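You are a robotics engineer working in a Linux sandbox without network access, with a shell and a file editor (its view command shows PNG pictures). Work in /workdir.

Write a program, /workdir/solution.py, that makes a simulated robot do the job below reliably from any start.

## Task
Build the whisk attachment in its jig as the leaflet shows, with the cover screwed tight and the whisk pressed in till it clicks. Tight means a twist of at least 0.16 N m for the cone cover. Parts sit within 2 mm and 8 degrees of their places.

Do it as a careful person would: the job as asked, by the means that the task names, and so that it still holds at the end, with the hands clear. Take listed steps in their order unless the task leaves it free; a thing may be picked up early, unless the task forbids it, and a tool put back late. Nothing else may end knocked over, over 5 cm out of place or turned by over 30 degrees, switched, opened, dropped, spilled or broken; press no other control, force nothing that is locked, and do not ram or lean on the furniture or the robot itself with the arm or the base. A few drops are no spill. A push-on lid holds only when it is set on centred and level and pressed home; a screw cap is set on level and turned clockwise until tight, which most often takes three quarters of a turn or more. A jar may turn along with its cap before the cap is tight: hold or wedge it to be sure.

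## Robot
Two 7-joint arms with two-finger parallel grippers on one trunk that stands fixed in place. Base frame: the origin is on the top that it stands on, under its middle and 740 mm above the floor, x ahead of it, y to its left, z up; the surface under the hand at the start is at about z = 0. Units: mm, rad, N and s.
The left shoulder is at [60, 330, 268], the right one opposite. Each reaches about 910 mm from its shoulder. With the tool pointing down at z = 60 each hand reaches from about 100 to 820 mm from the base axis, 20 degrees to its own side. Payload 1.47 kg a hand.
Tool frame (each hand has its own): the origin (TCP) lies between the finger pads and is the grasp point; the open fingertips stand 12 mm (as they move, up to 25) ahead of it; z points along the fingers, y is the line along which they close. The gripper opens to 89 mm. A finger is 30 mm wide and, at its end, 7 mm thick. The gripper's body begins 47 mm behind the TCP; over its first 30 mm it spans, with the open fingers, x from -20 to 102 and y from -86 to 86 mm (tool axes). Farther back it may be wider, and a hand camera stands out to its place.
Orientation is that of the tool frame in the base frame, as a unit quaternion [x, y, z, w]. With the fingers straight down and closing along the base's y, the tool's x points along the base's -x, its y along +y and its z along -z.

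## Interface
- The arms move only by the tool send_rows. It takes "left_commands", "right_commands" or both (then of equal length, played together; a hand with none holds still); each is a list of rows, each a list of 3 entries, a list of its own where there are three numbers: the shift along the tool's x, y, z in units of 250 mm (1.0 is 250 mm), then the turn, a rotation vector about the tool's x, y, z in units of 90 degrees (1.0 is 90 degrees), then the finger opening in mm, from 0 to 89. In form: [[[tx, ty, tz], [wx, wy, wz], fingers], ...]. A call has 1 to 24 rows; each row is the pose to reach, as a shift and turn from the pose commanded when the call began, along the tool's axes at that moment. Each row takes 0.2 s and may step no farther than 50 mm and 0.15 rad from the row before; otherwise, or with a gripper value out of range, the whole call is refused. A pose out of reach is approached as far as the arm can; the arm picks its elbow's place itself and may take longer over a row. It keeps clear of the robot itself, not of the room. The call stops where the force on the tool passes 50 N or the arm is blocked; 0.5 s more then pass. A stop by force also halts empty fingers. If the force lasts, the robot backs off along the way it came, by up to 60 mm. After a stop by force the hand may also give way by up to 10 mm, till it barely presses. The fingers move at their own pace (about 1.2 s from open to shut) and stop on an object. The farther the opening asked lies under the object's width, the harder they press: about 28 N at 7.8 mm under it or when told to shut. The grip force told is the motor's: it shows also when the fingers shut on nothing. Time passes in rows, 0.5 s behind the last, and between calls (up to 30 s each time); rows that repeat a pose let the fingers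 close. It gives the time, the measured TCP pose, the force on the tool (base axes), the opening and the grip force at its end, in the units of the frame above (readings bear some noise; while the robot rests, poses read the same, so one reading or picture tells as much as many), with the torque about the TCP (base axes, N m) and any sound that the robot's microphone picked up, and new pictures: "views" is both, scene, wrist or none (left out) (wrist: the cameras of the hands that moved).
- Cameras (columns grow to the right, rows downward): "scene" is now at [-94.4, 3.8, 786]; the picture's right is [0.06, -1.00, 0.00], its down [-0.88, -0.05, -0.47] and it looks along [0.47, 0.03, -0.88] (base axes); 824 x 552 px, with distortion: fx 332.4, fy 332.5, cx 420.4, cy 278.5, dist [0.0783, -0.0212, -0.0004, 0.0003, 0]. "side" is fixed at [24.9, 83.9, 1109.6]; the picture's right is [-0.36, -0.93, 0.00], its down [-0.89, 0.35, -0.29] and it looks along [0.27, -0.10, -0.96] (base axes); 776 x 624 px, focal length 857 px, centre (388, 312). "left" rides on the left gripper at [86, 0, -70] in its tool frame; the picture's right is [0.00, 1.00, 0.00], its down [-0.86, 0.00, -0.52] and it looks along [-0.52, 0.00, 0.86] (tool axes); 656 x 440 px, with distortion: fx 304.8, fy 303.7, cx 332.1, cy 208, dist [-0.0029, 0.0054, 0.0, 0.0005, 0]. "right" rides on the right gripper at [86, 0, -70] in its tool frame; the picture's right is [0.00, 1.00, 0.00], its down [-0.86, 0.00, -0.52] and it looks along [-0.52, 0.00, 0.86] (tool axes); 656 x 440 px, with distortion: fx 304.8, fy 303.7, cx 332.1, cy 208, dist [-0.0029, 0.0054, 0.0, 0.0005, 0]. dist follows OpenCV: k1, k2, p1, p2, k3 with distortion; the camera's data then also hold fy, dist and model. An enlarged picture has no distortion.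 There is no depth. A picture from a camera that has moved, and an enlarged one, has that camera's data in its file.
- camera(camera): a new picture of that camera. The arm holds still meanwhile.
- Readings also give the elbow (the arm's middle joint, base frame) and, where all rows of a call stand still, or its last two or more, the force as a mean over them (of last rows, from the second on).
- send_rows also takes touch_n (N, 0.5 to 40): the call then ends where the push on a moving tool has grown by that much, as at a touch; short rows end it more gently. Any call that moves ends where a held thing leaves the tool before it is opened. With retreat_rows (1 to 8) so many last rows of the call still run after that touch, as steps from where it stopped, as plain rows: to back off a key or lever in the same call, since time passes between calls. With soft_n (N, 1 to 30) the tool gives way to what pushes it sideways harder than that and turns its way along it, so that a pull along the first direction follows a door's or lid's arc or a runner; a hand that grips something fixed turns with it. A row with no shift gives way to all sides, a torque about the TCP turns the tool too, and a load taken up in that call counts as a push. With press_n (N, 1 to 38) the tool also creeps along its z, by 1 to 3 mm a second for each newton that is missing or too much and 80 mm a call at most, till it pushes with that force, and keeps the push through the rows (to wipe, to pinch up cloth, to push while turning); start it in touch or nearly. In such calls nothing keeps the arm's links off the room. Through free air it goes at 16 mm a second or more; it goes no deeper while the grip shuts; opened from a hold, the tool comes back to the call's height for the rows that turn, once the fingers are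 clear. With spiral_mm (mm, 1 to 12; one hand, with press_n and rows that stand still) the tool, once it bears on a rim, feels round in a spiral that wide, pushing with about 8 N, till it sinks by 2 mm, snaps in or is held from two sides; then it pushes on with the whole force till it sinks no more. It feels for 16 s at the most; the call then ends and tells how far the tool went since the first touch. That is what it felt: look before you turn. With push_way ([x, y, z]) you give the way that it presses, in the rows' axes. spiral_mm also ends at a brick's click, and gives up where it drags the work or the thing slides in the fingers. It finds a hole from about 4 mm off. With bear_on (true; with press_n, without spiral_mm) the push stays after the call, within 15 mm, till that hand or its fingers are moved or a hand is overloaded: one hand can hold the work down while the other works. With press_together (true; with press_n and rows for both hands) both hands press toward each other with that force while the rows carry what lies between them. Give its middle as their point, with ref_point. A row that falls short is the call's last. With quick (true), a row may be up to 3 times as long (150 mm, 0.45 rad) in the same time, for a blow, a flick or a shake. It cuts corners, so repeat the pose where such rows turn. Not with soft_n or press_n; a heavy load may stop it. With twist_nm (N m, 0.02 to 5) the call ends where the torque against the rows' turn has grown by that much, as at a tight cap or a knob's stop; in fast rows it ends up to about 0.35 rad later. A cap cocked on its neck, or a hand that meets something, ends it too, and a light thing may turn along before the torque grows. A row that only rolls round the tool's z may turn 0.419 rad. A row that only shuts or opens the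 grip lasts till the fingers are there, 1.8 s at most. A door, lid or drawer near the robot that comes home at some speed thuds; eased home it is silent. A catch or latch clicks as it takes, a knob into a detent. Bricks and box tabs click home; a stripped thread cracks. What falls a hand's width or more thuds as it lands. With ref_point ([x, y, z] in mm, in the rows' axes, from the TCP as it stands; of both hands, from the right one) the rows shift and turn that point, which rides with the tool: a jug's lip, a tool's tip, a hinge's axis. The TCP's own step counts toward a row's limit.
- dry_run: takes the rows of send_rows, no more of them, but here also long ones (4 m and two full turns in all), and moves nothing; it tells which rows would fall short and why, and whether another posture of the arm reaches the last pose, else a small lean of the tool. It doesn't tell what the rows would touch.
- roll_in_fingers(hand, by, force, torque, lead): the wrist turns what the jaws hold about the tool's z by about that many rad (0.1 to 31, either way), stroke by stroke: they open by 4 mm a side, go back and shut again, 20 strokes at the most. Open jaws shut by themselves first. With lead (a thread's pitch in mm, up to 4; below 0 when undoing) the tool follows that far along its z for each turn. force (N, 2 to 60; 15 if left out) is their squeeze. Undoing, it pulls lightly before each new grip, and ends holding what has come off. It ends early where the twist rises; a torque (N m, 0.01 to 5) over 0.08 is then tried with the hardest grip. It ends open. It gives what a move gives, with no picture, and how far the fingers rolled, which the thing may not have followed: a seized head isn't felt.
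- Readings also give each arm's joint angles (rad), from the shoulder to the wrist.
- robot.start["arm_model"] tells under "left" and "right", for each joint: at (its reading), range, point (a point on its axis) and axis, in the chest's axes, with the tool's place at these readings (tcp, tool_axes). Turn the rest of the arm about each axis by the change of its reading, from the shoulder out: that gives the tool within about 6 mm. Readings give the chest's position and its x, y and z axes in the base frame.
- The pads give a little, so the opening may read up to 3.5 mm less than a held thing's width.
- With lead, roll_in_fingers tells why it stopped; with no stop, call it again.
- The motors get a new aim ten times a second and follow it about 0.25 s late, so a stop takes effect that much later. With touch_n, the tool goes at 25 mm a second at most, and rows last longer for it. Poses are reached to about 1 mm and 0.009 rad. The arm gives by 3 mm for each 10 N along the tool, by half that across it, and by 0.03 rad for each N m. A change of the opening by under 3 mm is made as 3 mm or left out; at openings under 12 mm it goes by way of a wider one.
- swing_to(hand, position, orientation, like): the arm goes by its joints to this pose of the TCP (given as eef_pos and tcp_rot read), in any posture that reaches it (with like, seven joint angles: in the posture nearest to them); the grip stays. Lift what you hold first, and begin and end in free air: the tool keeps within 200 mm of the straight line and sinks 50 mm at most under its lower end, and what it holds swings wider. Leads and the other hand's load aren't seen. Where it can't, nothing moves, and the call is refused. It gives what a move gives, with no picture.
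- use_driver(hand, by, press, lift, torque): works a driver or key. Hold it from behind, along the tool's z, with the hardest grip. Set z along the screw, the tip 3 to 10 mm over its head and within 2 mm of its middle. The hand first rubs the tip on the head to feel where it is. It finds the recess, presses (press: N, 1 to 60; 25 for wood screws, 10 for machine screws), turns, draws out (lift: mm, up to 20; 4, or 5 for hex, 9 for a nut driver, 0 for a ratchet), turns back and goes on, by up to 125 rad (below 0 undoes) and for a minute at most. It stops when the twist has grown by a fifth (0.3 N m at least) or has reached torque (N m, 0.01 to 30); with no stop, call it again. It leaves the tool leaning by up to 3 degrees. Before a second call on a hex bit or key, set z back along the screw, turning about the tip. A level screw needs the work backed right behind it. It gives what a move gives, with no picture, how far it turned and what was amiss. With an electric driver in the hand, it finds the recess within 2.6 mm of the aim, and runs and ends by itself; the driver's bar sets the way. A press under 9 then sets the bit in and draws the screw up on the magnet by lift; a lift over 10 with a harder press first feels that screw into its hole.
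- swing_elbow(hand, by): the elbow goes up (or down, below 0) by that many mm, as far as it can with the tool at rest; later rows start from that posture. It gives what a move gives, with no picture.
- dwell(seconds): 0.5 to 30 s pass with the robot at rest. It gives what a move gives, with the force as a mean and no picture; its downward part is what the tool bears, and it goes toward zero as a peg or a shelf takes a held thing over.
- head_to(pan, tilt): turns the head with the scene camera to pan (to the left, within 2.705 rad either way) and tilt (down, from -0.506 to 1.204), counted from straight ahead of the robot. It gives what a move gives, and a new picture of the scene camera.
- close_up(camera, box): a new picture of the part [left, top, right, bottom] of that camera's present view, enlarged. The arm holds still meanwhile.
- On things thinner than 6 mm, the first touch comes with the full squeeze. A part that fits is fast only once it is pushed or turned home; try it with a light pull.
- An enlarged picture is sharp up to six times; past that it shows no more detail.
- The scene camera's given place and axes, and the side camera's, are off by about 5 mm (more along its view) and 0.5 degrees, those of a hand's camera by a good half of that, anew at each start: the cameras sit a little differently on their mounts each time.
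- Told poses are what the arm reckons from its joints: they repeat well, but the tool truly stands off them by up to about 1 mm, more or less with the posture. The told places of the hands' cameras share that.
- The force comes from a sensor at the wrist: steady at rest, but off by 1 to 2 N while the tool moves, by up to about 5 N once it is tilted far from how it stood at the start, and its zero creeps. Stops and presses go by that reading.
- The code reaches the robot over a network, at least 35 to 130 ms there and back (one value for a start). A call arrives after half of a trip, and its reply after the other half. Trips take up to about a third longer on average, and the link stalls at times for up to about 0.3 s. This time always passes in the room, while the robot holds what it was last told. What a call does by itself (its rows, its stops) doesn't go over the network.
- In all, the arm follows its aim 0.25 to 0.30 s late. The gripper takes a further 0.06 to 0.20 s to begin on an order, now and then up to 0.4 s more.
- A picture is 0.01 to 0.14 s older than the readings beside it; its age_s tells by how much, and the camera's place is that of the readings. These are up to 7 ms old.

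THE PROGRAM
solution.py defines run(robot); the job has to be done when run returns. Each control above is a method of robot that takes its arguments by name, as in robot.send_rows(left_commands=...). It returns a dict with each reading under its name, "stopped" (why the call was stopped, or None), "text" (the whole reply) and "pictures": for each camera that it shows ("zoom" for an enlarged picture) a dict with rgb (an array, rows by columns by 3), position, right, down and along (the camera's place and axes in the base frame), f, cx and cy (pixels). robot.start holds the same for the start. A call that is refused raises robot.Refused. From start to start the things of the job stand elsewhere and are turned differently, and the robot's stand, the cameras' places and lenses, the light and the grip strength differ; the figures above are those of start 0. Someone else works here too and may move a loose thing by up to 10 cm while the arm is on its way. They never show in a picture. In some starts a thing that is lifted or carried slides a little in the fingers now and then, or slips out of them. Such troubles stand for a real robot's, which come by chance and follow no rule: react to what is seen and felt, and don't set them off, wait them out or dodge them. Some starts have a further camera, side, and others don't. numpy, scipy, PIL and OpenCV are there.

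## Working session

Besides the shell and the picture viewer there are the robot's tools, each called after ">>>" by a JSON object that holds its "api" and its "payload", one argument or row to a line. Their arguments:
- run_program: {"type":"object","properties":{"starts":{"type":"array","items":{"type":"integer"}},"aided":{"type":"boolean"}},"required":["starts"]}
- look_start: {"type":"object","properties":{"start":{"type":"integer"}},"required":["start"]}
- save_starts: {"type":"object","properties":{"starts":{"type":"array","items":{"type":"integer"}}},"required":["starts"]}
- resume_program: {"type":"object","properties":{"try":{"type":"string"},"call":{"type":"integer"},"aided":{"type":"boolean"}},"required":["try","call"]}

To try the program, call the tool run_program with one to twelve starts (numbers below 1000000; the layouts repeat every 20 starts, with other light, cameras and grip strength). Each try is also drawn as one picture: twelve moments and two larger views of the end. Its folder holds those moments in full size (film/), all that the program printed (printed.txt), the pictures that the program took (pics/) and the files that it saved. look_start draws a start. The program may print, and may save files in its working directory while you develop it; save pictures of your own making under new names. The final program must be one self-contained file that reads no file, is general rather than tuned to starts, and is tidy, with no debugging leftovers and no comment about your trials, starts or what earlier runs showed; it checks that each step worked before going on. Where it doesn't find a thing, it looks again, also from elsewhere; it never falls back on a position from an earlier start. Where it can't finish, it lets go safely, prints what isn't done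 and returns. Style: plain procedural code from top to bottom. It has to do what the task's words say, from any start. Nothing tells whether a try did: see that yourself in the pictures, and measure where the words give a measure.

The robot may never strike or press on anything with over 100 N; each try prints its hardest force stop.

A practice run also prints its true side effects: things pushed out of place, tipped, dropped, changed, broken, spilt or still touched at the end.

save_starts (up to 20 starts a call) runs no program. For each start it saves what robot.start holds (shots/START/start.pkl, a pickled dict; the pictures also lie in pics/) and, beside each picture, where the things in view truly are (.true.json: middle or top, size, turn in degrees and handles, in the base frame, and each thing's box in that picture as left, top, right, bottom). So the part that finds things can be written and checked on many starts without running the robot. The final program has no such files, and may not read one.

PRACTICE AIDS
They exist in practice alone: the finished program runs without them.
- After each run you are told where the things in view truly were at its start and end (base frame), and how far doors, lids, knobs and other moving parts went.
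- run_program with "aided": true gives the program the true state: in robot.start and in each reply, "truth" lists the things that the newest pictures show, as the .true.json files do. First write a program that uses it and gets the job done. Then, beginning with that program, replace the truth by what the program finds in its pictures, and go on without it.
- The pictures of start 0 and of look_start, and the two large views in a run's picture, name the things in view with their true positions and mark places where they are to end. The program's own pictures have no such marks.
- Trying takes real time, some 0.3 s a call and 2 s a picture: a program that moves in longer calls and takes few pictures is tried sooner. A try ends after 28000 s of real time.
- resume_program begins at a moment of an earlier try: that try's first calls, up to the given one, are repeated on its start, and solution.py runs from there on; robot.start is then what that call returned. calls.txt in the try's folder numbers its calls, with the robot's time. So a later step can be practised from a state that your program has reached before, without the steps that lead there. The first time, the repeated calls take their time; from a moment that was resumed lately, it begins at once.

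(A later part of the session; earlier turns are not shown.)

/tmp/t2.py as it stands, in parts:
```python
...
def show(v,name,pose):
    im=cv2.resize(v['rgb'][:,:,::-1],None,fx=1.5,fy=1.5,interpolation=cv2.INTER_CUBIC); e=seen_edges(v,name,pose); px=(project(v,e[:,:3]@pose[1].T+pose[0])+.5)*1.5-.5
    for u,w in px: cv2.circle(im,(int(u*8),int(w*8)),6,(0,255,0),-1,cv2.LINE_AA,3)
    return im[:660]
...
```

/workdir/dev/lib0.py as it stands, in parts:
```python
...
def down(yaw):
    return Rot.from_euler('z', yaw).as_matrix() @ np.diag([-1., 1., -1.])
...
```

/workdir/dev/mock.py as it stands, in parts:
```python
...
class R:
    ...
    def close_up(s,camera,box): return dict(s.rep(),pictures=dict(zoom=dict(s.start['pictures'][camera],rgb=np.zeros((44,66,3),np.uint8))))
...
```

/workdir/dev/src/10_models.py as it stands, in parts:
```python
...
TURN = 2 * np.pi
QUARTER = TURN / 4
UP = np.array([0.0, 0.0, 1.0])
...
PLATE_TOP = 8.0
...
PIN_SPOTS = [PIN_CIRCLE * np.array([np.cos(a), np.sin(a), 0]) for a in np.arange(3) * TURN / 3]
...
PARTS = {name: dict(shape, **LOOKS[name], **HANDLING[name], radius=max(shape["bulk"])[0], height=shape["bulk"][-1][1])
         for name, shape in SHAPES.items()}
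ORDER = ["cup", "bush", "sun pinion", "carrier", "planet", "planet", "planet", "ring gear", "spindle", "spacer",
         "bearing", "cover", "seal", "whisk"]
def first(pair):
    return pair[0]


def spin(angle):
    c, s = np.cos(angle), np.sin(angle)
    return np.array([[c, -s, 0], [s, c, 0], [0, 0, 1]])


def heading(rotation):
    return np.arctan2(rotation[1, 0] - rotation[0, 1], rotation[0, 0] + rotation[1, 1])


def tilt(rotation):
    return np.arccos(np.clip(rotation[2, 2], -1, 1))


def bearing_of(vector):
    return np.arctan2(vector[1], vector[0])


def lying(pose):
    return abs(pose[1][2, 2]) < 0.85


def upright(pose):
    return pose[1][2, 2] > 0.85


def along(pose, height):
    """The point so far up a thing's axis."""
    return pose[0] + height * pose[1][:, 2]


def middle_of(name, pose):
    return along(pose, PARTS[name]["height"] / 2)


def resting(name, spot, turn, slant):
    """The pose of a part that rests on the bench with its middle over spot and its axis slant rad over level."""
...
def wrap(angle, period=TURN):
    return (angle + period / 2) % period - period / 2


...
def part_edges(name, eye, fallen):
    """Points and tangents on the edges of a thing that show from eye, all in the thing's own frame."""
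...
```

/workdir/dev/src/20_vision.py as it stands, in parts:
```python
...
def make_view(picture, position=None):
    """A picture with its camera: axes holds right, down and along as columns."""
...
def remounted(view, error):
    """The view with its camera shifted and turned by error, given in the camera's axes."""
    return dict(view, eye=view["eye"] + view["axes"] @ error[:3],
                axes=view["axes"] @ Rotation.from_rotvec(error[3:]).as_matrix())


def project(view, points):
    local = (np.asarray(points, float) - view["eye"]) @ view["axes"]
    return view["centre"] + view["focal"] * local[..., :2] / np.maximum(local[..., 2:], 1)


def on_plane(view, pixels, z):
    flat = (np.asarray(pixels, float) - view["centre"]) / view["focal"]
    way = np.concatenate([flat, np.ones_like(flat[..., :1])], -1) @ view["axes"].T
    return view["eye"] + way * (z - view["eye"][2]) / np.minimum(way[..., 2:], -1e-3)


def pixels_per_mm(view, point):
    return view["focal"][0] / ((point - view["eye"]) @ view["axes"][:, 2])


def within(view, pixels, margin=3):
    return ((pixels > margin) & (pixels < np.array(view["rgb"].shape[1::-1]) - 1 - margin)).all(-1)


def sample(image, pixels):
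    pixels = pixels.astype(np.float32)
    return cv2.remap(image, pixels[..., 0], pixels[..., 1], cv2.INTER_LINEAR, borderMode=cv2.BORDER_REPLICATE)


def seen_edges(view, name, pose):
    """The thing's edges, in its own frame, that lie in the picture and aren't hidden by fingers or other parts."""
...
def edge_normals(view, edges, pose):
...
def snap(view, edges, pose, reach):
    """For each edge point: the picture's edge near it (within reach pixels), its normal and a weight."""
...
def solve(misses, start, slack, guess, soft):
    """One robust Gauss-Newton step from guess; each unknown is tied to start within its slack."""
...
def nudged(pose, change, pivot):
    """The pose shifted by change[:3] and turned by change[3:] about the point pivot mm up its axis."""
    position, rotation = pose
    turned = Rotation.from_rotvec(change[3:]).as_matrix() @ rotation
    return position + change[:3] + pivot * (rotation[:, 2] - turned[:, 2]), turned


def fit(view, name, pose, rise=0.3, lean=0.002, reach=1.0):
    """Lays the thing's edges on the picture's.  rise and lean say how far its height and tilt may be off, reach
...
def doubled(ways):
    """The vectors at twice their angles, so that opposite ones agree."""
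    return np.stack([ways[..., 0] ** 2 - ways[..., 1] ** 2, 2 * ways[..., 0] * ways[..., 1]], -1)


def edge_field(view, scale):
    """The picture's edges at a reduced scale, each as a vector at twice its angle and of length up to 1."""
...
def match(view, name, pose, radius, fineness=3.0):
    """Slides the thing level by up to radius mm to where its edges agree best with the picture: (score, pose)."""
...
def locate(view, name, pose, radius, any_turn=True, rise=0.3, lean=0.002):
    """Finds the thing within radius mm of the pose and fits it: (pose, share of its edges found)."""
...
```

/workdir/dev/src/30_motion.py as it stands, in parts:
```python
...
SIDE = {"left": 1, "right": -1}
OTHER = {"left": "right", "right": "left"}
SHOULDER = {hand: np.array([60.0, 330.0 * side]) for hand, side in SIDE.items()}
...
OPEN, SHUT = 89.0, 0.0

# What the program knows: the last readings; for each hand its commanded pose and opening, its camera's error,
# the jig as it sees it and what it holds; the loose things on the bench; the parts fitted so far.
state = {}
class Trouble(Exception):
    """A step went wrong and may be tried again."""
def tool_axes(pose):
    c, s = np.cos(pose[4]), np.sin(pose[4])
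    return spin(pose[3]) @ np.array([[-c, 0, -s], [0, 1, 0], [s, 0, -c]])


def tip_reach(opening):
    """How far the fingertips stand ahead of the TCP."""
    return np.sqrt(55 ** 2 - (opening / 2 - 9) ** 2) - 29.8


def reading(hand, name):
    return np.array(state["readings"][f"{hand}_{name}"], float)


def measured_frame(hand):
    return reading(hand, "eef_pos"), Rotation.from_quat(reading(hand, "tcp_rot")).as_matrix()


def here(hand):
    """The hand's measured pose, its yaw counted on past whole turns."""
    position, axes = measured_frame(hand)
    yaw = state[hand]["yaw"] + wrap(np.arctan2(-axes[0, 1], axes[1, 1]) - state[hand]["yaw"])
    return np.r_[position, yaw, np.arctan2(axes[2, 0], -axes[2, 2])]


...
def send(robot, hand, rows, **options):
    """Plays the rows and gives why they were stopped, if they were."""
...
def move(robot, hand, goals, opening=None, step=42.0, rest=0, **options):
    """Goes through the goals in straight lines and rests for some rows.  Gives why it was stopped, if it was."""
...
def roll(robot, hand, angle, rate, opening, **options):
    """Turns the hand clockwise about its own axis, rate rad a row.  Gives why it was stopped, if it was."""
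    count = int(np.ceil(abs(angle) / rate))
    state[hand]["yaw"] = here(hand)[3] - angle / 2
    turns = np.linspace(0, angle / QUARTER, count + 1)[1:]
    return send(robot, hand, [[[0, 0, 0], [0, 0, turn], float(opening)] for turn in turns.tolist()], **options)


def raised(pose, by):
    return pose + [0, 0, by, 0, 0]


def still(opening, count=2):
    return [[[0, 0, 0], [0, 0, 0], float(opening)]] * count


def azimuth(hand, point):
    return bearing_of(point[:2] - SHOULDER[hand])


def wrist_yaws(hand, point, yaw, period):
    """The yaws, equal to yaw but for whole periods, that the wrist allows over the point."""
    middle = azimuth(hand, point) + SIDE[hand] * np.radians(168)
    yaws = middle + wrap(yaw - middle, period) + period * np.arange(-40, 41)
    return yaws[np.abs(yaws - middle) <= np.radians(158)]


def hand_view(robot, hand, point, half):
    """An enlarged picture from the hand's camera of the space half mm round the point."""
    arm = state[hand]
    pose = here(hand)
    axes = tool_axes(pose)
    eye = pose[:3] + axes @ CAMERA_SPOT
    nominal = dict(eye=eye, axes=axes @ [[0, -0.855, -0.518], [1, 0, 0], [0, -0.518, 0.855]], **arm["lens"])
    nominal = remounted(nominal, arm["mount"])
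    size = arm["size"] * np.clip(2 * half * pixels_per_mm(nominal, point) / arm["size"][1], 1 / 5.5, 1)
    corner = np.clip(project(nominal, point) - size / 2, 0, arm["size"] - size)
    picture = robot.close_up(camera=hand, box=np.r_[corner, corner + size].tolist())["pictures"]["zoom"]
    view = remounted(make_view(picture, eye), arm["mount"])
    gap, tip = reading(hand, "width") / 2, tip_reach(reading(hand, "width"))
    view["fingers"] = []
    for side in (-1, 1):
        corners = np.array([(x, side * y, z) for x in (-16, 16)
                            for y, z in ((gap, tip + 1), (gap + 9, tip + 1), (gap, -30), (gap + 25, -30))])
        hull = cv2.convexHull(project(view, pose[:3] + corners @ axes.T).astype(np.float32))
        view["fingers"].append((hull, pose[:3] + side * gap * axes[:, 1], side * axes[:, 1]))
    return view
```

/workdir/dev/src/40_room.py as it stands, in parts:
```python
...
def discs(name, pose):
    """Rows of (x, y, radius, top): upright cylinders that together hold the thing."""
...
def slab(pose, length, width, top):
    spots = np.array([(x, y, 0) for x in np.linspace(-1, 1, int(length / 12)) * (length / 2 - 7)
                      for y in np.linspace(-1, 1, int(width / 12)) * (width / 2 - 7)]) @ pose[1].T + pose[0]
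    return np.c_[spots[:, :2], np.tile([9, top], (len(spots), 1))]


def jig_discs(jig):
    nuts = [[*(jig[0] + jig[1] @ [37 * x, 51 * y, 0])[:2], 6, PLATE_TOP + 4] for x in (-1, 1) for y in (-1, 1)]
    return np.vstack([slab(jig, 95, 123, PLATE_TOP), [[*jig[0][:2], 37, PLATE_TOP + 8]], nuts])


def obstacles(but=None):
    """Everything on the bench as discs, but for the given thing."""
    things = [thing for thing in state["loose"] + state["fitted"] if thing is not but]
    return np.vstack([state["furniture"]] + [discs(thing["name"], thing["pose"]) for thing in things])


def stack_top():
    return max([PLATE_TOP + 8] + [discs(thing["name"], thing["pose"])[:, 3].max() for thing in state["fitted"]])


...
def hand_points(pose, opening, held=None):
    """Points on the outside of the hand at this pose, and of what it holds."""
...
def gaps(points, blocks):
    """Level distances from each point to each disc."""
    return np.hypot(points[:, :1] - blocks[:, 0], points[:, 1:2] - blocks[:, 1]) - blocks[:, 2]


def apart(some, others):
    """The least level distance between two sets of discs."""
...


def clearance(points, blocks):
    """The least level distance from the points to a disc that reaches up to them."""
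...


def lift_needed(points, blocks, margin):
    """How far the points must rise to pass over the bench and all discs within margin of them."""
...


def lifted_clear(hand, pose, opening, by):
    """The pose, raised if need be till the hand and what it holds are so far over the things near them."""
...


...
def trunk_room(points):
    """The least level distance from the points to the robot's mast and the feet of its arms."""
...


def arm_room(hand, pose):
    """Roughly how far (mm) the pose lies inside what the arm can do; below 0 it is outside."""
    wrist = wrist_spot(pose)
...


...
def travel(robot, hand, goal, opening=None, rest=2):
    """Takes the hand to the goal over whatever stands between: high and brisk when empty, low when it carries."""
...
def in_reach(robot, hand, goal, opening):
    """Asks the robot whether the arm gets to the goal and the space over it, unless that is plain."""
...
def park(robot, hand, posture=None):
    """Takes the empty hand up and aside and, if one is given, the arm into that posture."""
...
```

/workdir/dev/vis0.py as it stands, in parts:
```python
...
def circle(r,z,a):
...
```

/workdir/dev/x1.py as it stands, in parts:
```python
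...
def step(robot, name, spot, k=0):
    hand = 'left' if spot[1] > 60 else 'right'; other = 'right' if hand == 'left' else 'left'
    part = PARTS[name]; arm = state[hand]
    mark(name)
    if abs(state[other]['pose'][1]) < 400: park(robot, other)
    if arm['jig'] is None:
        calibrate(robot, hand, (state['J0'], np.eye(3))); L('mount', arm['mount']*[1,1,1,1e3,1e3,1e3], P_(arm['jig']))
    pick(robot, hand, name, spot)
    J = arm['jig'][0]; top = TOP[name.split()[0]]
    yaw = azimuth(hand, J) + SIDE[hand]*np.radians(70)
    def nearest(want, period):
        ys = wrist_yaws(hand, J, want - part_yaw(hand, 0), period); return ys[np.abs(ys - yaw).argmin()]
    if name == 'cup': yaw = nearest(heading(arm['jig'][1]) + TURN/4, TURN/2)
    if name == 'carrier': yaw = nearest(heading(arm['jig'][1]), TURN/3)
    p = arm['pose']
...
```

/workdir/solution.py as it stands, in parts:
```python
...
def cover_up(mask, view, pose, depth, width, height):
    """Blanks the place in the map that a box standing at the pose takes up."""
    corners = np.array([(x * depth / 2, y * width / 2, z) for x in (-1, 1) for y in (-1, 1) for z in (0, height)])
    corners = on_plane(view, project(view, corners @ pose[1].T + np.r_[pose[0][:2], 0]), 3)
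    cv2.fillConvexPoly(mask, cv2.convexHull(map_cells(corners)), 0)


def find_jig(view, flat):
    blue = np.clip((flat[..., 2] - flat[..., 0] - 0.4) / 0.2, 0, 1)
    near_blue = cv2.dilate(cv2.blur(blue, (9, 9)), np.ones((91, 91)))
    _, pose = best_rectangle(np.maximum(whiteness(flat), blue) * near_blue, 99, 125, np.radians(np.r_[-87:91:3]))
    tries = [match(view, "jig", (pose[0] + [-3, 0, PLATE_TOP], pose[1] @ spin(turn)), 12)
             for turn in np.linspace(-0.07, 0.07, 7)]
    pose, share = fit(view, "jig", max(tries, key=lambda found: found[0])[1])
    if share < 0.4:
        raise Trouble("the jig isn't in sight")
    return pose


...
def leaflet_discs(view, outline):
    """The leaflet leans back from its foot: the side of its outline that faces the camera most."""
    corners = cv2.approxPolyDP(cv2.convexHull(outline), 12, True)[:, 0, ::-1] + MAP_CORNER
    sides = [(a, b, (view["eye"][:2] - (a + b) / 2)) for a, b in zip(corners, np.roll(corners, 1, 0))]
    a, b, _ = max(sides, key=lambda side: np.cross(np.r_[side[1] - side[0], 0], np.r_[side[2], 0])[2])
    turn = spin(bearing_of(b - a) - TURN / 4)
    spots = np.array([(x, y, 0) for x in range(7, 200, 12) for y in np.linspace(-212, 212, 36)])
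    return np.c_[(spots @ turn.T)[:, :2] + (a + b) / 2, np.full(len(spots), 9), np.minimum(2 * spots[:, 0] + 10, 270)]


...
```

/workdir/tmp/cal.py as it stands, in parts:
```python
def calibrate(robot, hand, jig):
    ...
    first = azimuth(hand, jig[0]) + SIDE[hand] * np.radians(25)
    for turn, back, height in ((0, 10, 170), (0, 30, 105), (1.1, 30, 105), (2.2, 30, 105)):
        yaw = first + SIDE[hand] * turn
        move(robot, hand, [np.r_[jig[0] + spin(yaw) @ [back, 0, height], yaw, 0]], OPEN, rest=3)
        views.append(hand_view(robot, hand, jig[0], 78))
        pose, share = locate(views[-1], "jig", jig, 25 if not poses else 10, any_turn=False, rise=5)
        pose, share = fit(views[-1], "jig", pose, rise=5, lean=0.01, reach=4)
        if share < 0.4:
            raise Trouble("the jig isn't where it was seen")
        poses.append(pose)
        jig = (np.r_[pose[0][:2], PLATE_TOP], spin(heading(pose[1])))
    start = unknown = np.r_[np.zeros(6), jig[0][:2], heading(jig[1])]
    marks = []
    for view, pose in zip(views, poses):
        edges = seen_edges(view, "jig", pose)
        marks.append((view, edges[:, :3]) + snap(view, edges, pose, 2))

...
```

```bash
cd /workdir && cat > dev/src/50_find.py <<'E'


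# ---------------------------------------------------------------- finding things

MAP_CORNER = np.array([-40.0, -700.0])


def wide_view(robot, camera, whole, focal):
    """One large, sharp picture of what the camera faces, joined from six enlarged ones."""
    axes = np.stack([whole["right"], whole["down"], whole["along"]], 1)
    lens = np.array([[focal, 0, 1100], [0, focal, 500], [0, 0, 1.0]])
    canvas = np.zeros((1000, 2200, 3), np.uint8)
    for middle in [(x, y) for x in (0, -756, 756) for y in (-249, 249)]:
        corners = [whole["cx"], whole["cy"]] + whole["f"] / focal * (middle + np.outer([-1, 1], [406, 273]))
        box = np.clip(corners, 0, whole["rgb"].shape[1::-1]).ravel().tolist()
        tile = robot.close_up(camera=camera, box=box)["pictures"]["zoom"]
        rays = np.linalg.inv([[tile["f"], 0, tile["cx"] - 0.5], [0, tile["f"], tile["cy"] - 0.5], [0, 0, 1]])
        warp = lens @ axes.T @ np.stack([tile["right"], tile["down"], tile["along"]], 1) @ rays
        piece = cv2.warpPerspective(tile["rgb"], warp, canvas.shape[1::-1], borderMode=cv2.BORDER_REPLICATE)
        inside = cv2.warpPerspective(np.ones(tile["rgb"].shape[:2], np.uint8), warp, canvas.shape[1::-1]) > 0
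        shared = inside & (canvas.min(2) > 30) & (canvas.max(2) < 170)
        gain = np.median(canvas[shared] / (piece[shared] + 0.1), 0) if shared.sum() > 500 else 1
        fresh = inside & (canvas.max(2) == 0)
        canvas[fresh] = np.clip(piece[fresh] * gain, 1, 255)
    return make_view(dict(whole, rgb=canvas, f=focal, fy=focal, cx=1100.5, cy=500.5))


def bench_map(view):
    """The picture laid flat on the bench, a millimetre to the pixel, as the log of each colour over the bench's,
    and where it shows anything.  Rows count x and columns y from MAP_CORNER."""
    x, y = np.mgrid[:840, :1400] + MAP_CORNER[:, None, None]
    pixels = project(view, np.dstack([x, y, np.full(x.shape, 3.0)]))
    shown = within(view, pixels)
    flat = np.log(sample(cv2.blur(view["rgb"], (2, 2)), pixels + 0.5).astype(np.float32) + 6)
    view["bench"] = np.median(flat[shown & (x > 80) & (x < 560) & (np.abs(y) < 420)], 0)
    return (flat - view["bench"]) * shown[..., None], np.uint8(shown)


def map_cells(points):
    return np.int32(np.round(np.asarray(points)[:, :2] - MAP_CORNER))[:, ::-1]


def disc_kernel(size):
    return cv2.getStructuringElement(cv2.MORPH_ELLIPSE, (size, size))


def quartered(image):
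    return cv2.resize(image, None, fx=0.25, fy=0.25, interpolation=cv2.INTER_AREA)


def whiteness(flat):
    return np.clip((flat.mean(2) - 0.22) / 0.15, 0, 1) * (np.ptp(flat, axis=2) < 0.3)


def best_rectangle(mask, depth, width):
    """(score, level pose) of the rectangle that the mask fills most while it leaves the band round it empty."""
    small, found = quartered(mask), []
    x, y = 4.0 * np.mgrid[-30:31, -30:31]
    for turn in np.radians(np.r_[-87:91:3]):
        beyond = np.maximum(np.abs(x * np.cos(turn) + y * np.sin(turn)) - depth / 2,
                            np.abs(y * np.cos(turn) - x * np.sin(turn)) - width / 2)
        inner, band = beyond < 0, (beyond >= 0) & (beyond < 20)
        scores = cv2.filter2D(small, -1, inner / inner.sum() - band / band.sum(), borderType=cv2.BORDER_CONSTANT)
        _, score, _, (column, row) = cv2.minMaxLoc(scores)
        found.append((score, (np.r_[MAP_CORNER + 4 * np.array([row, column]) + 1.5, 0], spin(turn))))
    return max(found, key=first)


def cover_up(mask, view, pose, depth, width, height):
    """Blanks the place in the map that a box standing at the pose takes up."""
    corners = np.array([(x * depth / 2, y * width / 2, z) for x in (-1, 1) for y in (-1, 1) for z in (0, height)])
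    corners = on_plane(view, project(view, corners @ pose[1].T + np.r_[pose[0][:2], 0]), 3)
    cv2.fillConvexPoly(mask, cv2.convexHull(map_cells(corners)), 0)


def find_jig(view):
    """The jig is a white plate with a blue ring."""
    flat, _ = bench_map(view)
    blue = np.clip((flat[..., 2] - flat[..., 0] - 0.4) / 0.2, 0, 1)
    near_blue = cv2.dilate(cv2.blur(blue, (9, 9)), np.ones((91, 91)))
    _, pose = best_rectangle(np.maximum(whiteness(flat), blue) * near_blue, 99, 125)
    tries = [match(view, "jig", (pose[0] + [-3, 0, PLATE_TOP], pose[1] @ spin(turn)), 12)
             for turn in np.linspace(-0.07, 0.07, 7)]
    pose, share = fit(view, "jig", max(tries, key=first)[1])
    if share < 0.4:
        raise Trouble("the jig isn't in sight")
    return pose


def leaflet_discs(view, outline):
    """The leaflet leans back from its foot: the side of its outline that faces the camera most."""
    corners = cv2.approxPolyDP(cv2.convexHull(outline), 12, True)[:, 0, ::-1] + MAP_CORNER
    sides = []
    for a, b in zip(corners, np.roll(corners, 1, 0)):
        inward = (b - a)[::-1] * [1, -1]
        inward = inward * np.sign(inward @ (corners.mean(0) - a))
        sides.append((inward @ (a - view["eye"][:2]), (a + b) / 2, bearing_of(inward)))
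    _, foot, turn = max(sides, key=first)
    spots = np.array([(x, y, 0) for x in range(2, 200, 12) for y in np.linspace(-212, 212, 36)])
    return np.c_[(spots @ spin(turn).T)[:, :2] + foot, np.full(len(spots), 9), np.minimum(2 * spots[:, 0] + 12, 270)]


def find_furniture(view, jig):
    """The discs that stand for the jig, the whisk holder and the leaflet; the map; where in it parts may show."""
    flat, free = bench_map(view)
    white, blocks = whiteness(flat), [jig_discs(jig)]
    cover_up(free, view, jig, 101, 129, PLATE_TOP)
    cover_up(free, view, jig, 62, 62, stack_top())
    cover_up(free, view, (np.array([34, 0, 0]), np.eye(3)), 148, 72, 0)
    cover_up(free, view, (np.zeros(3), np.eye(3)), 90, 120, 0)
    score, holder = best_rectangle(white * free, 68, 132)
    if score > 0.6:
        holder = (on_plane(view, project(view, holder[0]), 6) * [1, 1, 0], holder[1])
        blocks.append(slab(holder, 64, 134, 17))
        cover_up(free, view, holder, 68, 138, 16)
    solid = cv2.morphologyEx(np.uint8(white * free > 0.5), cv2.MORPH_CLOSE, np.ones((7, 7)))
    cv2.drawContours(solid, cv2.findContours(solid, cv2.RETR_EXTERNAL, cv2.CHAIN_APPROX_SIMPLE)[0], -1, 1, -1)
    solid = cv2.morphologyEx(solid, cv2.MORPH_OPEN, disc_kernel(31))
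    for outline in cv2.findContours(solid, cv2.RETR_EXTERNAL, cv2.CHAIN_APPROX_SIMPLE)[0]:
        if cv2.contourArea(outline) > 20000:
            cv2.drawContours(free, [outline], -1, 0, -1)
            cv2.drawContours(free, [outline], -1, 0, 9)
            if outline[:, 0, 1].max() + MAP_CORNER[0] > 500:
                blocks.append(leaflet_discs(view, outline))
    return np.vstack(blocks), flat, free


def blots(flat, free):
    """(middle, half its extent) of each patch of the map that stands out from the bench.  Thin shadows and broad
    areas don't count, and long patches come in pieces."""
    ground = np.uint8(np.clip(quartered(flat * free[..., None]) * 100 + 128, 0, 255))
    odd = flat - cv2.resize(cv2.medianBlur(ground, 31), flat.shape[1::-1]) / 100 + 1.28
    dark = cv2.morphologyEx(np.uint8(odd.mean(2) < -0.27) * free, cv2.MORPH_OPEN, disc_kernel(5))
    vivid = np.uint8((odd.mean(2) > 0.27) | (np.ptp(odd, axis=2) > 0.25)) * free
    odd = cv2.morphologyEx(dark | cv2.morphologyEx(vivid, cv2.MORPH_OPEN, np.ones((2, 2))), cv2.MORPH_CLOSE, disc_kernel(7))
    odd = cv2.morphologyEx(odd, cv2.MORPH_TOPHAT, np.ones((111, 111)))
    count, labels, stats, _ = cv2.connectedComponentsWithStats(odd)
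    pieces = [np.float32(np.argwhere(labels[top:top + height, left:left + width] == label) + [top, left] + MAP_CORNER)
              for label, (left, top, width, height, area) in enumerate(stats) if label and area > 40]
    found = []
    while pieces:
        points = pieces.pop()
        middle, half = cv2.minEnclosingCircle(points)
        if half > 52:
            beyond = (points - middle) @ np.linalg.svd(points - middle, full_matrices=False)[2][0] > 0
            pieces += [points[beyond], points[~beyond]]
        elif len(points) > 40 and middle[0] > 15 and np.linalg.norm(middle) < 800:
            found.append((np.r_[middle, 3], half))
    return found


def merit_of(view, name, pose):
    """About 1 where the part truly is: by its edges, by its colour and by the plain bench round it."""
    part, edges = PARTS[name], seen_edges(view, name, pose)
    if len(edges) < 25:
        return 0.0
    (pixels, normals), size = edge_normals(view, edges, pose), pixels_per_mm(view, pose[0])
    field, scale = edge_field(view, np.clip(3 / size, 0.2, 1))
    score = np.mean((sample(field, (pixels[None] + 0.5) * scale - 0.5)[0] * doubled(normals)).sum(1))
    hull = cv2.convexHull(np.int32(np.round(pixels)))
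    left, top = np.maximum(hull.min((0, 1)) - int(5 * size), 0)
    right, bottom = hull.max((0, 1)) + int(5 * size)
    shades = np.log(view["rgb"][top:bottom, left:right] + 6.0) - view["bench"]
    shades = np.dstack([shades.mean(2), shades[..., 0] - shades[..., 1], shades[..., 2] - shades[..., 1]])
    outside = cv2.fillConvexPoly(np.ones(shades.shape[:2], np.uint8), hull - [left, top], 0)
    outside = cv2.distanceTransform(outside, cv2.DIST_L2, 3) / size
    inner, band = shades[outside == 0], shades[(outside > 2) & (outside < 4.5)]
    colour = np.r_[np.percentile(inner[:, 0], 75), inner[:, 1:].mean(0)]
    spread = np.r_[0.3, 0.03 + 0.15 * np.abs(part["colour"][1:]).max() * np.ones(2)]
    crowded = np.sum((band[:, 0] > 0.35) | (np.abs(band[:, 1:]).max(1) > 0.25)) / max(len(band), 1)
    return (min(score / (part["usual"] if upright(pose) else 0.8), 1.1) - 0.8 * crowded
            - 0.03 * np.sum(((colour - part["colour"]) / spread) ** 2))


def search(view, name, spot, radius, slant):
    """(merit, pose): where within radius mm of the spot the part agrees best with the picture at this slant."""
    folds, turns = PARTS[name]["folds"], np.arange(24) * TURN / 24
    if abs(slant) == QUARTER:
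        turns = np.linspace(0, TURN / max(folds, 1), {0: 1, 2: 6, 3: 8}.get(folds, 4), endpoint=False)
    _, pose = max((match(view, name, resting(name, spot, turn, slant), radius) for turn in turns), key=first)
    merit = merit_of(view, name, pose)
    if merit > 0.25:
        pose, _ = locate(view, name, pose, 2)
        merit = merit_of(view, name, pose)
    return merit, pose


def lying_whisk(spot, turn, twist, blocks):
    """The pose of the whisk with its middle over spot, its balloon on the bench and its ferrule on what lies there."""
    steps, way = np.arange(0, 46, 3.0), spin(turn)[:2, 0]
    under = np.where(gaps(spot[:2] + np.outer(steps - 79.5, way), blocks) < -1, blocks[:, 3], 0).max(1)
    slant = np.min((21.5 - np.minimum(under, 17) - np.where(steps < 10, 2.5, 7)) / (125 - steps))
    position, rotation = resting("whisk", spot, turn, slant)
    return np.r_[position[:2], 21.5 - 125 * slant], rotation @ spin(twist)


def search_whisk(view, spot, turn, blocks):
    """(merit, pose) of the whisk that lies roughly with its middle over spot and its balloon that way."""
    for radius, turns, twists in ((18, np.linspace(-0.16, 0.16, 9), 3), (7, np.linspace(-0.03, 0.03, 5), 7)):
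        score, pose = max((match(view, "whisk", lying_whisk(spot, turn + more, twist, blocks), radius, 1.6)
                           for more in turns for twist in np.arange(twists) * TURN / 8 / twists), key=first)
        spot, turn = middle_of("whisk", pose), bearing_of(pose[1][:, 2])
    return score / PARTS["whisk"]["usual"], pose


def whisk_hints(view, flat, free):
    """(middle, turn) for the places of the map where most fine edges run as the whisk's wires would."""
    shown = cv2.circle(cv2.dilate(free, np.ones((41, 41))), map_cells([state["jig"][0]])[0].tolist(), 95, 1, -1)
    field = edge_field(dict(image=cv2.GaussianBlur(flat * 80, (0, 0), 0.7)), 1)[0] * shown[..., None]
    field = cv2.GaussianBlur(quartered(field), (0, 0), 0.7)
    edges, turns, scores = part_edges("whisk", np.array([-900.0, 0, 80]), True), np.arange(36) * TURN / 36, []
    for turn in turns:
        rows, columns = (spin(turn)[:2, :2] @ [edges[:, 2] - 79.5, edges[:, 1]] / 4 + 23.5).astype(int)
        kernel = np.zeros((47, 47, 2), np.float32)
        np.add.at(kernel, (rows, columns), doubled((spin(turn)[:2, :2] @ [edges[:, 5], edges[:, 4]]).T * [1, -1]))
        scores.append(sum(cv2.filter2D(field[..., k], -1, kernel[..., k], borderType=cv2.BORDER_CONSTANT)
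                          for k in (0, 1)))
    scores, hints = np.array(scores), []
    for _ in range(8):
        k, row, column = np.unravel_index(scores.argmax(), scores.shape)
        middle = np.r_[MAP_CORNER + 4 * np.array([row, column]) + 1.5, 3]
        ferrule, balloon = (on_plane(view, project(view, middle + way * spin(turns[k])[:, 0]), z)
                            for way, z in ((-45, 10), (45, 22)))
        hints.append(((ferrule + balloon) / 2, bearing_of(balloon - ferrule)))
        scores[np.arange(k - 3, k + 4) % 36, max(row - 12, 0):row + 13, max(column - 12, 0):column + 13] = 0
    return hints


def missing_parts():
    names = ORDER[len(state["fitted"]):]
    for thing in state["loose"]:
        names.remove(thing["name"])
    return names


def vacant(own):
    """Whether these discs keep off the jig's middle and the loose things; the whisk's wires may pass over them."""
    blocks = [discs(thing["name"], thing["pose"]) for thing in state["loose"] if thing["name"] != "whisk"]
    blocks += [[[*along(thing["pose"], height)[:2], 1, 0] for height in range(10, 46, 5)]
               for thing in state["loose"] if thing["name"] == "whisk"]
    return apart(own, np.vstack(blocks + [[*state["jig"][0][:2], 30, 0]])) > -3


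def note_parts(view, flat, free):
    """Adds the missing parts that the picture shows to the loose things: first standing ones, then fallen ones."""
    for spot, turn in whisk_hints(view, flat, free) if "whisk" in missing_parts() else []:
        merit, pose = search_whisk(view, spot, turn, obstacles())
        if merit > 0.8:
            state["loose"].append(dict(name="whisk", pose=pose))
            break
    spots, tries = blots(flat, free), []
    for fallen, least in ((False, 0.75), (True, 0.5)):
        spots = [(spot, half) for spot, half in spots if half > 36 or vacant(np.array([[*spot[:2], 7, 0]]))]
        for name in sorted(set(missing_parts()) - {"whisk"}):
            part = PARTS[name]
            for spot, half in spots:
                middle = on_plane(view, project(view, spot), part["height"] / 2)
                doubt = 0.35 * any(other == name and np.linalg.norm(place - middle)  < half + 15
                                   for other, place in state["looked in vain"])
                for slant in (part["slants"] if fallen else [QUARTER]) if half > 0.55 * part["radius"] else []:
                    merit, pose = search(view, name, middle, max(half - part["radius"], 0) + 8, slant)
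                    tries.append((merit - doubt, name, pose))
        for merit, name, pose in sorted(tries, key=lambda found: -found[0] - PARTS[found[1]]["radius"] / 100):
            if merit > least and name in missing_parts() and vacant(discs(name, pose)):
                state["loose"].append(dict(name=name, pose=pose))


def calibrate(robot, hand, jig):
    """Looks at the jig from several sides to learn how the hand's camera sits.  Gives the jig as this hand has it."""
    views, poses = [], []
    nearest = azimuth(hand, jig[0]) + SIDE[hand] * np.radians(25)
    for turn, back, height in ((0, 10, 170), (0, 30, 105), (1.1, 30, 105), (2.2, 30, 105)):
        yaw = nearest + SIDE[hand] * turn
        travel(robot, hand, np.r_[jig[0] + spin(yaw) @ [back, 0, height], yaw, 0], OPEN, rest=3)
        views.append(hand_view(robot, hand, jig[0], 78))
        pose, share = locate(views[-1], "jig", jig, 25 if not poses else 10, any_turn=False, rise=5)
        pose, share = fit(views[-1], "jig", pose, rise=5, lean=0.01, reach=4)
        if share < 0.4:
            raise Trouble("the jig isn't where it was seen")
        poses.append(pose)
        jig = (np.r_[pose[0][:2], PLATE_TOP], spin(heading(pose[1])))
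    start = unknown = np.r_[np.zeros(6), jig[0][:2], heading(jig[1])]
    marks = []
    for view, pose in zip(views, poses):
        edges = seen_edges(view, "jig", pose)
        marks.append((view, edges[:, :3]) + snap(view, edges, pose, 2))

    def misses(trial):
        return np.concatenate([
            weight * ((project(remounted(view, trial[:6]), points @ spin(trial[8]).T + [*trial[6:8], PLATE_TOP])
                       - found) * normals).sum(1) for view, points, found, normals, weight in marks])

    for soft in (8, 4, 2, 1, 1):
        unknown = solve(misses, start, [3, 3, 3, 0.003, 0.003, 0.003, 20, 20, 0.2], unknown, soft)
    state[hand]["mount"] = state[hand]["mount"] + unknown[:6]
    return np.r_[unknown[6:8], PLATE_TOP], spin(unknown[8])


def look_around(robot):
    """Looks for missing parts with the hands' cameras, where the head's can't see: by the mast, the arms and the jig."""
    jig = state["jig"][0]
    for x, y, yaw in ((230, 60, 3.3), (jig[0] + 40, 170, 1.2), (300, 470, 3.0), (jig[0] - 40, 400, 0.6)):
        for hand, side in SIDE.items():
            if not missing_parts():
                return
            park(robot, OTHER[hand])
            pose = lifted_clear(hand, np.array([x, side * y, 250, side * yaw, 0]), OPEN, 30)
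            pose[3] = side * np.clip(yaw, side * azimuth(hand, pose) + 0.3, 9)
            travel(robot, hand, pose, OPEN, rest=3)
            view = wide_view(robot, hand, robot.camera(camera=hand)["pictures"][hand], 1100)
            view = remounted(view, state[hand]["mount"])
            note_parts(view, *bench_map(view))


def survey(robot):
    """Looks over the bench and notes where everything is.  The first time it also measures the jig with both hands."""
    for hand in SIDE:
        park(robot, hand, FOLDED)
    view = wide_view(robot, "scene", robot.head_to(pan=state["pan"], tilt=1.09)["pictures"]["scene"], 1400)
    for hand in SIDE:
        park(robot, hand, READY)
    if state["jig"] is None:
        state["pan"] = 0.2 - 0.4 * (state["pan"] > 0)
        seen = find_jig(view)
        state["furniture"] = find_furniture(view, seen)[0]
        for hand in SIDE:
            park(robot, OTHER[hand])
            state[hand]["jig"] = calibrate(robot, hand, seen)
        state.update(jig=state["right"]["jig"], head_error=state["right"]["jig"][0] - seen[0], pan=view["pan"])
    view["eye"] = view["eye"] + state["head_error"] * [1, 1, 0]
    state["furniture"], flat, free = find_furniture(view, state["jig"])
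    plain = cv2.medianBlur(free * np.uint8((np.abs(flat.mean(2)) < 0.4) & (np.ptp(flat, axis=2) < 0.2)), 5)
    state.update(loose=[], plain=cv2.distanceTransform(plain, cv2.DIST_L2, 3))
    note_parts(view, flat, free)
    look_around(robot)
    state["surveyed"] = True
E
python - <<'E'
f='/workdir/dev/src/50_find.py'; s=open(f).read()
s=s.replace('''    view = wide_view(robot, "scene", robot.head_to(pan=state["pan"], tilt=1.09)["pictures"]["scene"], 1400)
''','''    pan = state["pan"]
    view = wide_view(robot, "scene", robot.head_to(pan=pan, tilt=1.09)["pictures"]["scene"], 1400)
''').replace('pan=view["pan"]','pan=pan').replace('0.4 * (state["pan"] > 0)','0.4 * (pan > 0)').replace("middle)  < half","middle) < half")
open(f,'w').write(s)
E
cat > dev/src/60_steps.py <<'E'


# ---------------------------------------------------------------- taking things and putting them down

STEEPEST_LEAN = 1.2


def held_pose(hand):
    """Where the held part is now."""
    (position, axes), (offset, rotation) = measured_frame(hand), state[hand]["held"]["pose"]
    return position + axes @ offset, axes @ rotation


def note_held(hand, name, pose):
    position, axes = measured_frame(hand)
    state[hand]["held"] = dict(name=name, pose=((pose[0] - position) @ axes, axes.T @ pose[1]))


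def carrying(hand, position, yaw, lean):
    """The hand's pose that brings the middle of the held part's underside to position."""
    pose = np.array([0, 0, 0, yaw, lean])
    return np.r_[position - tool_axes(pose) @ state[hand]["held"]["pose"][0], yaw, lean]


def upright_lean(hand):
    """The lean at which the held part stands upright."""
    axis = state[hand]["held"]["pose"][1][:, 2]
    return np.arctan2(axis[0], -axis[2])


def easy_yaw(hand, point):
    return azimuth(hand, point) + SIDE[hand] * np.radians(75)


def sideways_yaws(hand, point):
    """Yaws at which the wrist stays high while the fingers lean far over."""
    return azimuth(hand, point) + SIDE[hand] * np.radians([115, 95, 75, 135])


def whisk_yaws(hand):
    """The yaws at which this hand has room to hold the whisk upright over the jig."""
    spot = state["jig"][0]
    poses = [np.r_[spot + spin(yaw) @ [20, 0, 100], yaw, 1.45] for yaw in sideways_yaws(hand, spot)]
    return [pose[3] for pose in poses
            if arm_room(hand, pose) > 20 and clearance(hand_points(pose, 40), state["furniture"]) > 20]


def grip_of(thing):
    """The height on the thing's axis at which it is taken, and its width there."""
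    part = PARTS[thing["name"]]
    if upright(thing["pose"]):
        return part["hold"], part["width"]
    return part["waist"], max(part["width"], 2 * next(r for r, top in part["bulk"] if top > part["waist"]))


def grasp_pose(thing, yaw, lean, blocks):
    """Where the hand takes the thing, and how far it had to keep over that for the bench and what lies flat on it.
    A fallen thing is taken at the fingers' far edge, so that it can be set on its foot."""
    (height, width), pose = grip_of(thing), np.array([0, 0, 0, yaw, lean])
    point, tip = along(thing["pose"], height), tip_reach(width)
    if upright(thing["pose"]):
        pad = [np.clip(-30 * lean, -13, 10), 0, tip]
    else:
        pad = [min(height, 11) - 15, 0, tip - min(7, 2 + width / 5) - 2 * (thing["name"] == "whisk")]
    pose[:3] = point - tool_axes(pose) @ pad
    flat = blocks[blocks[:, 3] < point[2] - 3]
    lift = max(0, lift_needed(np.vstack([hand_points(pose, width + more) for more in (0, 14)]), flat, 2) + 1.4)
    return raised(pose, lift), lift


def grasp_choices(thing):
    """(cost, clearance, hand, pose, opening) for the ways to take the thing, the best first."""
    name, (height, width), choices = thing["name"], grip_of(thing), []
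    spot, blocks, axis = along(thing["pose"], height), obstacles(but=thing), thing["pose"][1][:, 2]
    blocks = blocks[gaps(spot[None], blocks)[0] < 260]
    leans = {0: 0, -0.2: 60, -0.4: 65, 0.4: 70, 0.7: 80}
    if not upright(thing["pose"]) and name != "whisk":
        leans = {-0.45: 0, -0.3: 20, -0.15: 40, 0: 60, 0.4: 150}
    for hand in SIDE:
        toll = np.linalg.norm(spot[:2] - SHOULDER[hand]) / 10 + 150 * (name == "whisk" and not whisk_yaws(hand))
        for yaw in wrist_yaws(hand, spot, bearing_of(-axis), TURN / 2 if lying(thing["pose"]) else TURN / 20):
            backwards = lying(thing["pose"]) and spin(yaw)[:, 0] @ axis > 0
            for lean, price in leans.items():
                pose, lift = grasp_pose(thing, yaw, lean, blocks)
                room = arm_room(hand, pose)
                for opening, squeeze in ((width + 14, 0), (width + 7, 10)) if room > 0 else ():
                    gap = min(clearance(hand_points(pose, wide), blocks) for wide in (opening, width))
                    cost = (toll + price + squeeze + 4 * max(0, 10 - gap) + 500 * (gap < 1.5) + max(0, 40 - room)
                            + 200 * backwards + 4 * abs(yaw - easy_yaw(hand, state["jig"][0])))
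                    if lift < (2.5 if upright(thing["pose"]) else min(6, width / 5) + 2 * (name == "whisk")):
                        choices.append((cost, gap, hand, pose, opening))
    return sorted(choices, key=first)


def choose_grasp(robot, thing):
    refused = []
    for _, _, hand, pose, opening in grasp_choices(thing):
        if len(refused) < 40 and not any(other == hand and np.abs(tried - pose)[3:].max() < 0.1
                                         for other, tried in refused):
            park(robot, OTHER[hand])
            if in_reach(robot, hand, pose, opening):
                return hand, pose, opening
            refused.append((hand, pose))
    raise Trouble(f"no hand reaches the {thing['name']}")


def part_view(robot, hand, name, pose, margin):
    """A picture from the hand of the place where a part should be, with the fitted parts that may hide it."""
    part = PARTS[name]
    span = min(part["height"], 90)
    view = hand_view(robot, hand, along(pose, span / 2), part["radius"] + 0.3 * span + margin)
    view["solids"] = [(thing["name"], thing["pose"]) for thing in state["fitted"] if thing["pose"] is not pose
                      and np.linalg.norm(thing["pose"][0][:2] - pose[0][:2]) < 80]
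    return view


def inspect(robot, hand, thing):
    """Measures the loose thing from close by, standing or not."""
    name, spot = thing["name"], middle_of(thing["name"], thing["pose"])
    view = part_view(robot, hand, name, thing["pose"], 14)
    if name == "whisk":
        merit, pose = search_whisk(view, spot, bearing_of(thing["pose"][1][:, 2]), obstacles(but=thing))
        pose, _ = fit(view, name, pose, rise=1, lean=0.01)
    else:
        view["bench"] = np.log(np.median(view["rgb"][:len(view["rgb"]) * 2 // 3:4, ::4], (0, 1)) + 6)
        tries = [search(view, name, spot, 13, QUARTER)]
        if tries[0][0] < 0.8 or not upright(thing["pose"]):
            tries += [search(view, name, spot, 15, slant) for slant in PARTS[name]["slants"]]
        merit, pose = max(tries, key=first)
    if merit < 0.45:
        state["looked in vain"].append((name, spot))
        raise Trouble(f"the {name} isn't where it was seen")
    thing["pose"] = pose


def grip(robot, hand, name, found, height, width):
    """Shuts the fingers on the part, which they draw into their middle."""
    send(robot, hand, still(PARTS[name].get("grip", SHUT)))
    if not width - 4 < reading(hand, "width") < width + 8:
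        let_go(robot, hand)
        raise Trouble(f"the fingers didn't shut on the {name}")
    position, axes = measured_frame(hand)
    note_held(hand, name, (found[0] + axes[:, 1] * ((position - along(found, height)) @ axes[:, 1]), found[1]))


def let_go(robot, hand):
    """Opens the fingers a little and lifts them off."""
    state[hand]["held"] = None
    send(robot, hand, still(min(reading(hand, "width") + 4.5, OPEN)))
    move(robot, hand, [raised(here(hand), 8)], step=8)
    send(robot, hand, still(min(reading(hand, "width") + 5, OPEN), 1))


def take(robot, thing):
    """Takes the loose thing, after a look from close by.  Gives the hand that holds it."""
    name = thing["name"]
    for _ in range(3):
        hand, pose, opening = choose_grasp(robot, thing)
        top, before = discs(name, thing["pose"])[:, 3].max(), thing["pose"][1][:, 2]
        hover = raised(pose, top + 24 - hand_points(pose, opening)[:, 2].min())
        travel(robot, hand, lifted_clear(hand, hover, opening, 10), opening)
        inspect(robot, hand, thing)
        axis, blocks = thing["pose"][1][:, 2], obstacles(but=thing)
        yaw = pose[3] + lying(thing["pose"]) * wrap(bearing_of(-axis) - pose[3], TURN / 2)
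        pose, lift = grasp_pose(thing, yaw, pose[4], blocks)
        if axis @ before > 0.93 and lift < 6 and clearance(hand_points(pose, opening), blocks) > 0:
            break
    else:
        raise Trouble(f"the fingers have no room at the {name}")
    near = raised(pose, min(top, pose[2] + 10) + 5 - hand_points(pose, opening)[:, 2].min())
    near = lifted_clear(hand, near, opening, 3)
    stopped = (move(robot, hand, [np.r_[pose[:2], here(hand)[2] - 8, pose[3:]], near], step=20)
               or move(robot, hand, [pose], step=5, touch_n=4))
    if stopped and here(hand)[2] > pose[2] + 2:
        raise Trouble(f"the fingers met something on the way to the {name}")
    grip(robot, hand, name, thing["pose"], *grip_of(thing))
    state["loose"] = [other for other in state["loose"] if other is not thing]
    return hand


def check_held(robot, hand):
    """Measures how the part sits in the fingers, where it may have slid or tipped."""
    name, guess = state[hand]["held"]["name"], held_pose(hand)
    part, across = PARTS[name], measured_frame(hand)[1][:, 1]
    view = dict(part_view(robot, hand, name, guess, 7), solids=[])
    squeeze = ("grip" in part) * (1 - (reading(hand, "width") + 0.35) / part["width"])
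    squash = np.eye(3) - squeeze * np.outer(across, across)
    rise, tries = 0.6 if name in ("seal", "whisk") else 2, []
    for tip in (0, -0.2, 0.2, -0.45, 0.45):
        position, rotation = nudged(guess, np.r_[0, 0, 0, tip * across], min(part["height"] / 2, 26))
        pose, share = locate(view, name, (position, squash @ rotation), 8 if tries else 4,
                             any_turn=part["folds"] > 3 or bool(tries), rise=rise, lean=0.03)
        tries.append((share, pose))
        if share > (0.55 if name == "whisk" else 0.68):
            break
    share, (position, rotation) = max(tries, key=first)
    if share < 0.45:
        raise Trouble(f"the {name} isn't to be seen in the fingers")
    u, _, v = np.linalg.svd(np.linalg.inv(squash) @ rotation)
    note_held(hand, name, (position, u @ v))
    if name == "whisk":
        offset, rotation = state[hand]["held"]["pose"]
        level = Rotation.align_vectors([rotation[:, 2] * [1, 0, 1]], [rotation[:, 2]])[0].as_matrix()
        state[hand]["held"]["pose"] = (offset * [1, 0, 1], level @ rotation)


def free_place(robot, hand):
    """The hand's pose for setting the held part down near by, clear of all else and as upright as can be.
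    The whisk stays lying; what was taken from its far end is turned round."""
    held, blocks, jig = state[hand]["held"], obstacles(), state["jig"][0]
    width, lean = reading(hand, "width"), upright_lean(hand)
    backwards = -2.2 < lean < -0.8
    if held["name"] == "whisk":
        lean -= np.sign(lean) * (QUARTER - 0.125)
    else:
        lean = 0 if backwards else min(lean + TURN * (lean < -0.8), STEEPEST_LEAN)
    wanted = SHOULDER[OTHER[hand]] if held["name"] == "whisk" and not whisk_yaws(hand) else here(hand)[:2]
    spots = [np.array([x, y, 0.0]) for x in range(160, 580, 25) for y in range(-475, 500, 25)]
    spots.sort(key=lambda spot: np.linalg.norm(spot[:2] - wanted) + 0.5 * np.linalg.norm(spot - jig))
    for margin, room in ((40, 75), (22, 40)):
        for spot in spots:
            for yaw in sideways_yaws(hand, spot)[1:3] + SIDE[hand] * np.pi * backwards:
                pose = carrying(hand, spot, yaw, lean)
                rotation = tool_axes(pose) @ held["pose"][1]
                own = discs(held["name"], (spot, rotation))
                columns, rows = np.clip(map_cells(own), 0, [1399, 839]).T
                if (state["plain"][rows, columns] - own[:, 2]).min() < 8 or apart(own, blocks) < margin:
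                    continue
                pose = raised(pose, -hand_points(pose, width, held)[:, 2].min())
                if (min(arm_room(hand, pose), arm_room(hand, np.r_[spot[:2], 40, yaw, 0])) > room
                        and trunk_room(hand_points(pose, width, held)) > margin
                        and clearance(hand_points(pose, width + 10), blocks) > margin / 2
                        and in_reach(robot, hand, pose, state[hand]["opening"])):
                    return pose
    raise Trouble(f"there is no room to put the {held['name']} down")


def put_down(robot, hand):
    """Sets the held part down on a free piece of the bench."""
    name = state[hand]["held"]["name"]
    move(robot, hand, [lifted_clear(hand, here(hand), reading(hand, "width"), 6)], step=6)
    goal = free_place(robot, hand)
    travel(robot, hand, raised(goal, 14))
    move(robot, hand, [raised(goal, -4)], step=2.5, touch_n=3)
    pose = held_pose(hand)
    spot, turn = middle_of(name, pose), bearing_of(pose[1][:, 2])
    let_go(robot, hand)
    if name == "whisk":
        pose = lying_whisk(spot, turn, 0, obstacles())
    else:
        pose = resting(name, spot, turn, QUARTER if pose[1][2, 2] > 0.6 else 0)
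    state["loose"].append(dict(name=name, pose=pose))


# ---------------------------------------------------------------- fitting the parts

THREAD_LEAD = 3.0
TIGHT = 0.23


def last_fitted(name):
    return [thing for thing in state["fitted"] if thing["name"] == name][-1]


def mates(name):
    """The fitted parts that a part's place is told from."""
    names = {"cup": [], "bush": ["cup"], "sun pinion": ["bush"], "carrier": ["bush"],
             "planet": ["sun pinion", "carrier"], "ring gear": ["planet"], "spindle": ["planet"]}.get(name, ["spindle"])
    return [thing for thing in state["fitted"] if thing["name"] in names]


def measure_mates(robot, hand):
    """Measures anew, in one picture, what the held part is to go on."""
    held = state[hand]["held"]
    things, jig = mates(held["name"]), state[hand]["jig"]
    if not things:
        view = dict(hand_view(robot, hand, jig[0], 70), solids=[(held["name"], held_pose(hand))])
        pose, share = locate(view, "jig", jig, 2, any_turn=False)
        state[hand]["jig"] = pose if share > 0.5 else jig
        return
    top = along(things[0]["pose"], PARTS[things[0]["name"]]["height"] * 0.7)
    view = hand_view(robot, hand, np.r_[jig[0][:2], top[2]], 34)
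    for thing in things:
        view["solids"] = [(other["name"], other["pose"]) for other in state["fitted"] if other is not thing]
        view["solids"].append((held["name"], held_pose(hand)))
        guess = (np.r_[thing["pose"][0][:2], PARTS[thing["name"]]["seat"]], spin(heading(thing["pose"][1])))
        pose, share = locate(view, thing["name"], guess, 3, rise=1.5)
        if share > 0.35:
            thing["pose"] = pose


def mean_angle(angles, folds):
    return np.angle(np.exp(1j * folds * np.array(angles)).sum()) / folds


def place_of(hand, name):
    """Where the part goes: the middle of its underside, and the heading it needs (None, if any will do)."""
    jig, seat = state[hand]["jig"], PARTS[name]["seat"]
    if name == "cup":
        return np.r_[jig[0][:2], seat], heading(jig[1]) + QUARTER
    poses = [thing["pose"] for thing in mates(name)]
    if name == "planet":
        sun, carrier = poses
        taken = [thing["pose"][0][:2] for thing in state["fitted"] if thing["name"] == "planet"]
        pins = [(carrier[0] + carrier[1] @ spot)[:2] for spot in PIN_SPOTS]
        pin = min((pin for pin in pins if all(np.linalg.norm(pin - spot) > 8 for spot in taken)),
                  key=lambda pin: abs(wrap(bearing_of(pin - carrier[0][:2]) - heading(jig[1]) - 1)))
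        return np.r_[pin, seat], 2 * bearing_of(pin - sun[0][:2]) - heading(sun[1]) + TURN / 24
    middle = np.mean([along(pose, PARTS[thing["name"]]["height"]) for pose, thing in zip(poses, mates(name))], 0)
    angles = [bearing_of(pose[0] - middle) for pose in poses]
    turn = None
    if name == "ring gear":
        turn = mean_angle([angle + (heading(pose[1]) - angle) / 3 for angle, pose in zip(angles, poses)], 36)
    if name == "spindle":
        turn = mean_angle(angles, 3)
    return np.r_[middle[:2], seat], turn


def fitting_yaw(hand, name, spot, turn, near):
    """The hand's yaw for fitting the held part, as near as can be to the given one."""
    if turn is None:
        return near
    now = heading(tool_axes([0, 0, 0, 0, upright_lean(hand)]) @ state[hand]["held"]["pose"][1])
    yaws = wrist_yaws(hand, spot, turn - now, TURN / PARTS[name]["folds"])
    if name == "planet":
        askew = np.abs(wrap(yaws - bearing_of(spot - last_fitted("carrier")["pose"][0]), TURN / 2))
        yaws = yaws[np.abs(askew - np.radians(50)) <= np.radians(15.1)]
    return yaws[np.abs(yaws - near).argmin()]


def line_up(robot, hand, turned):
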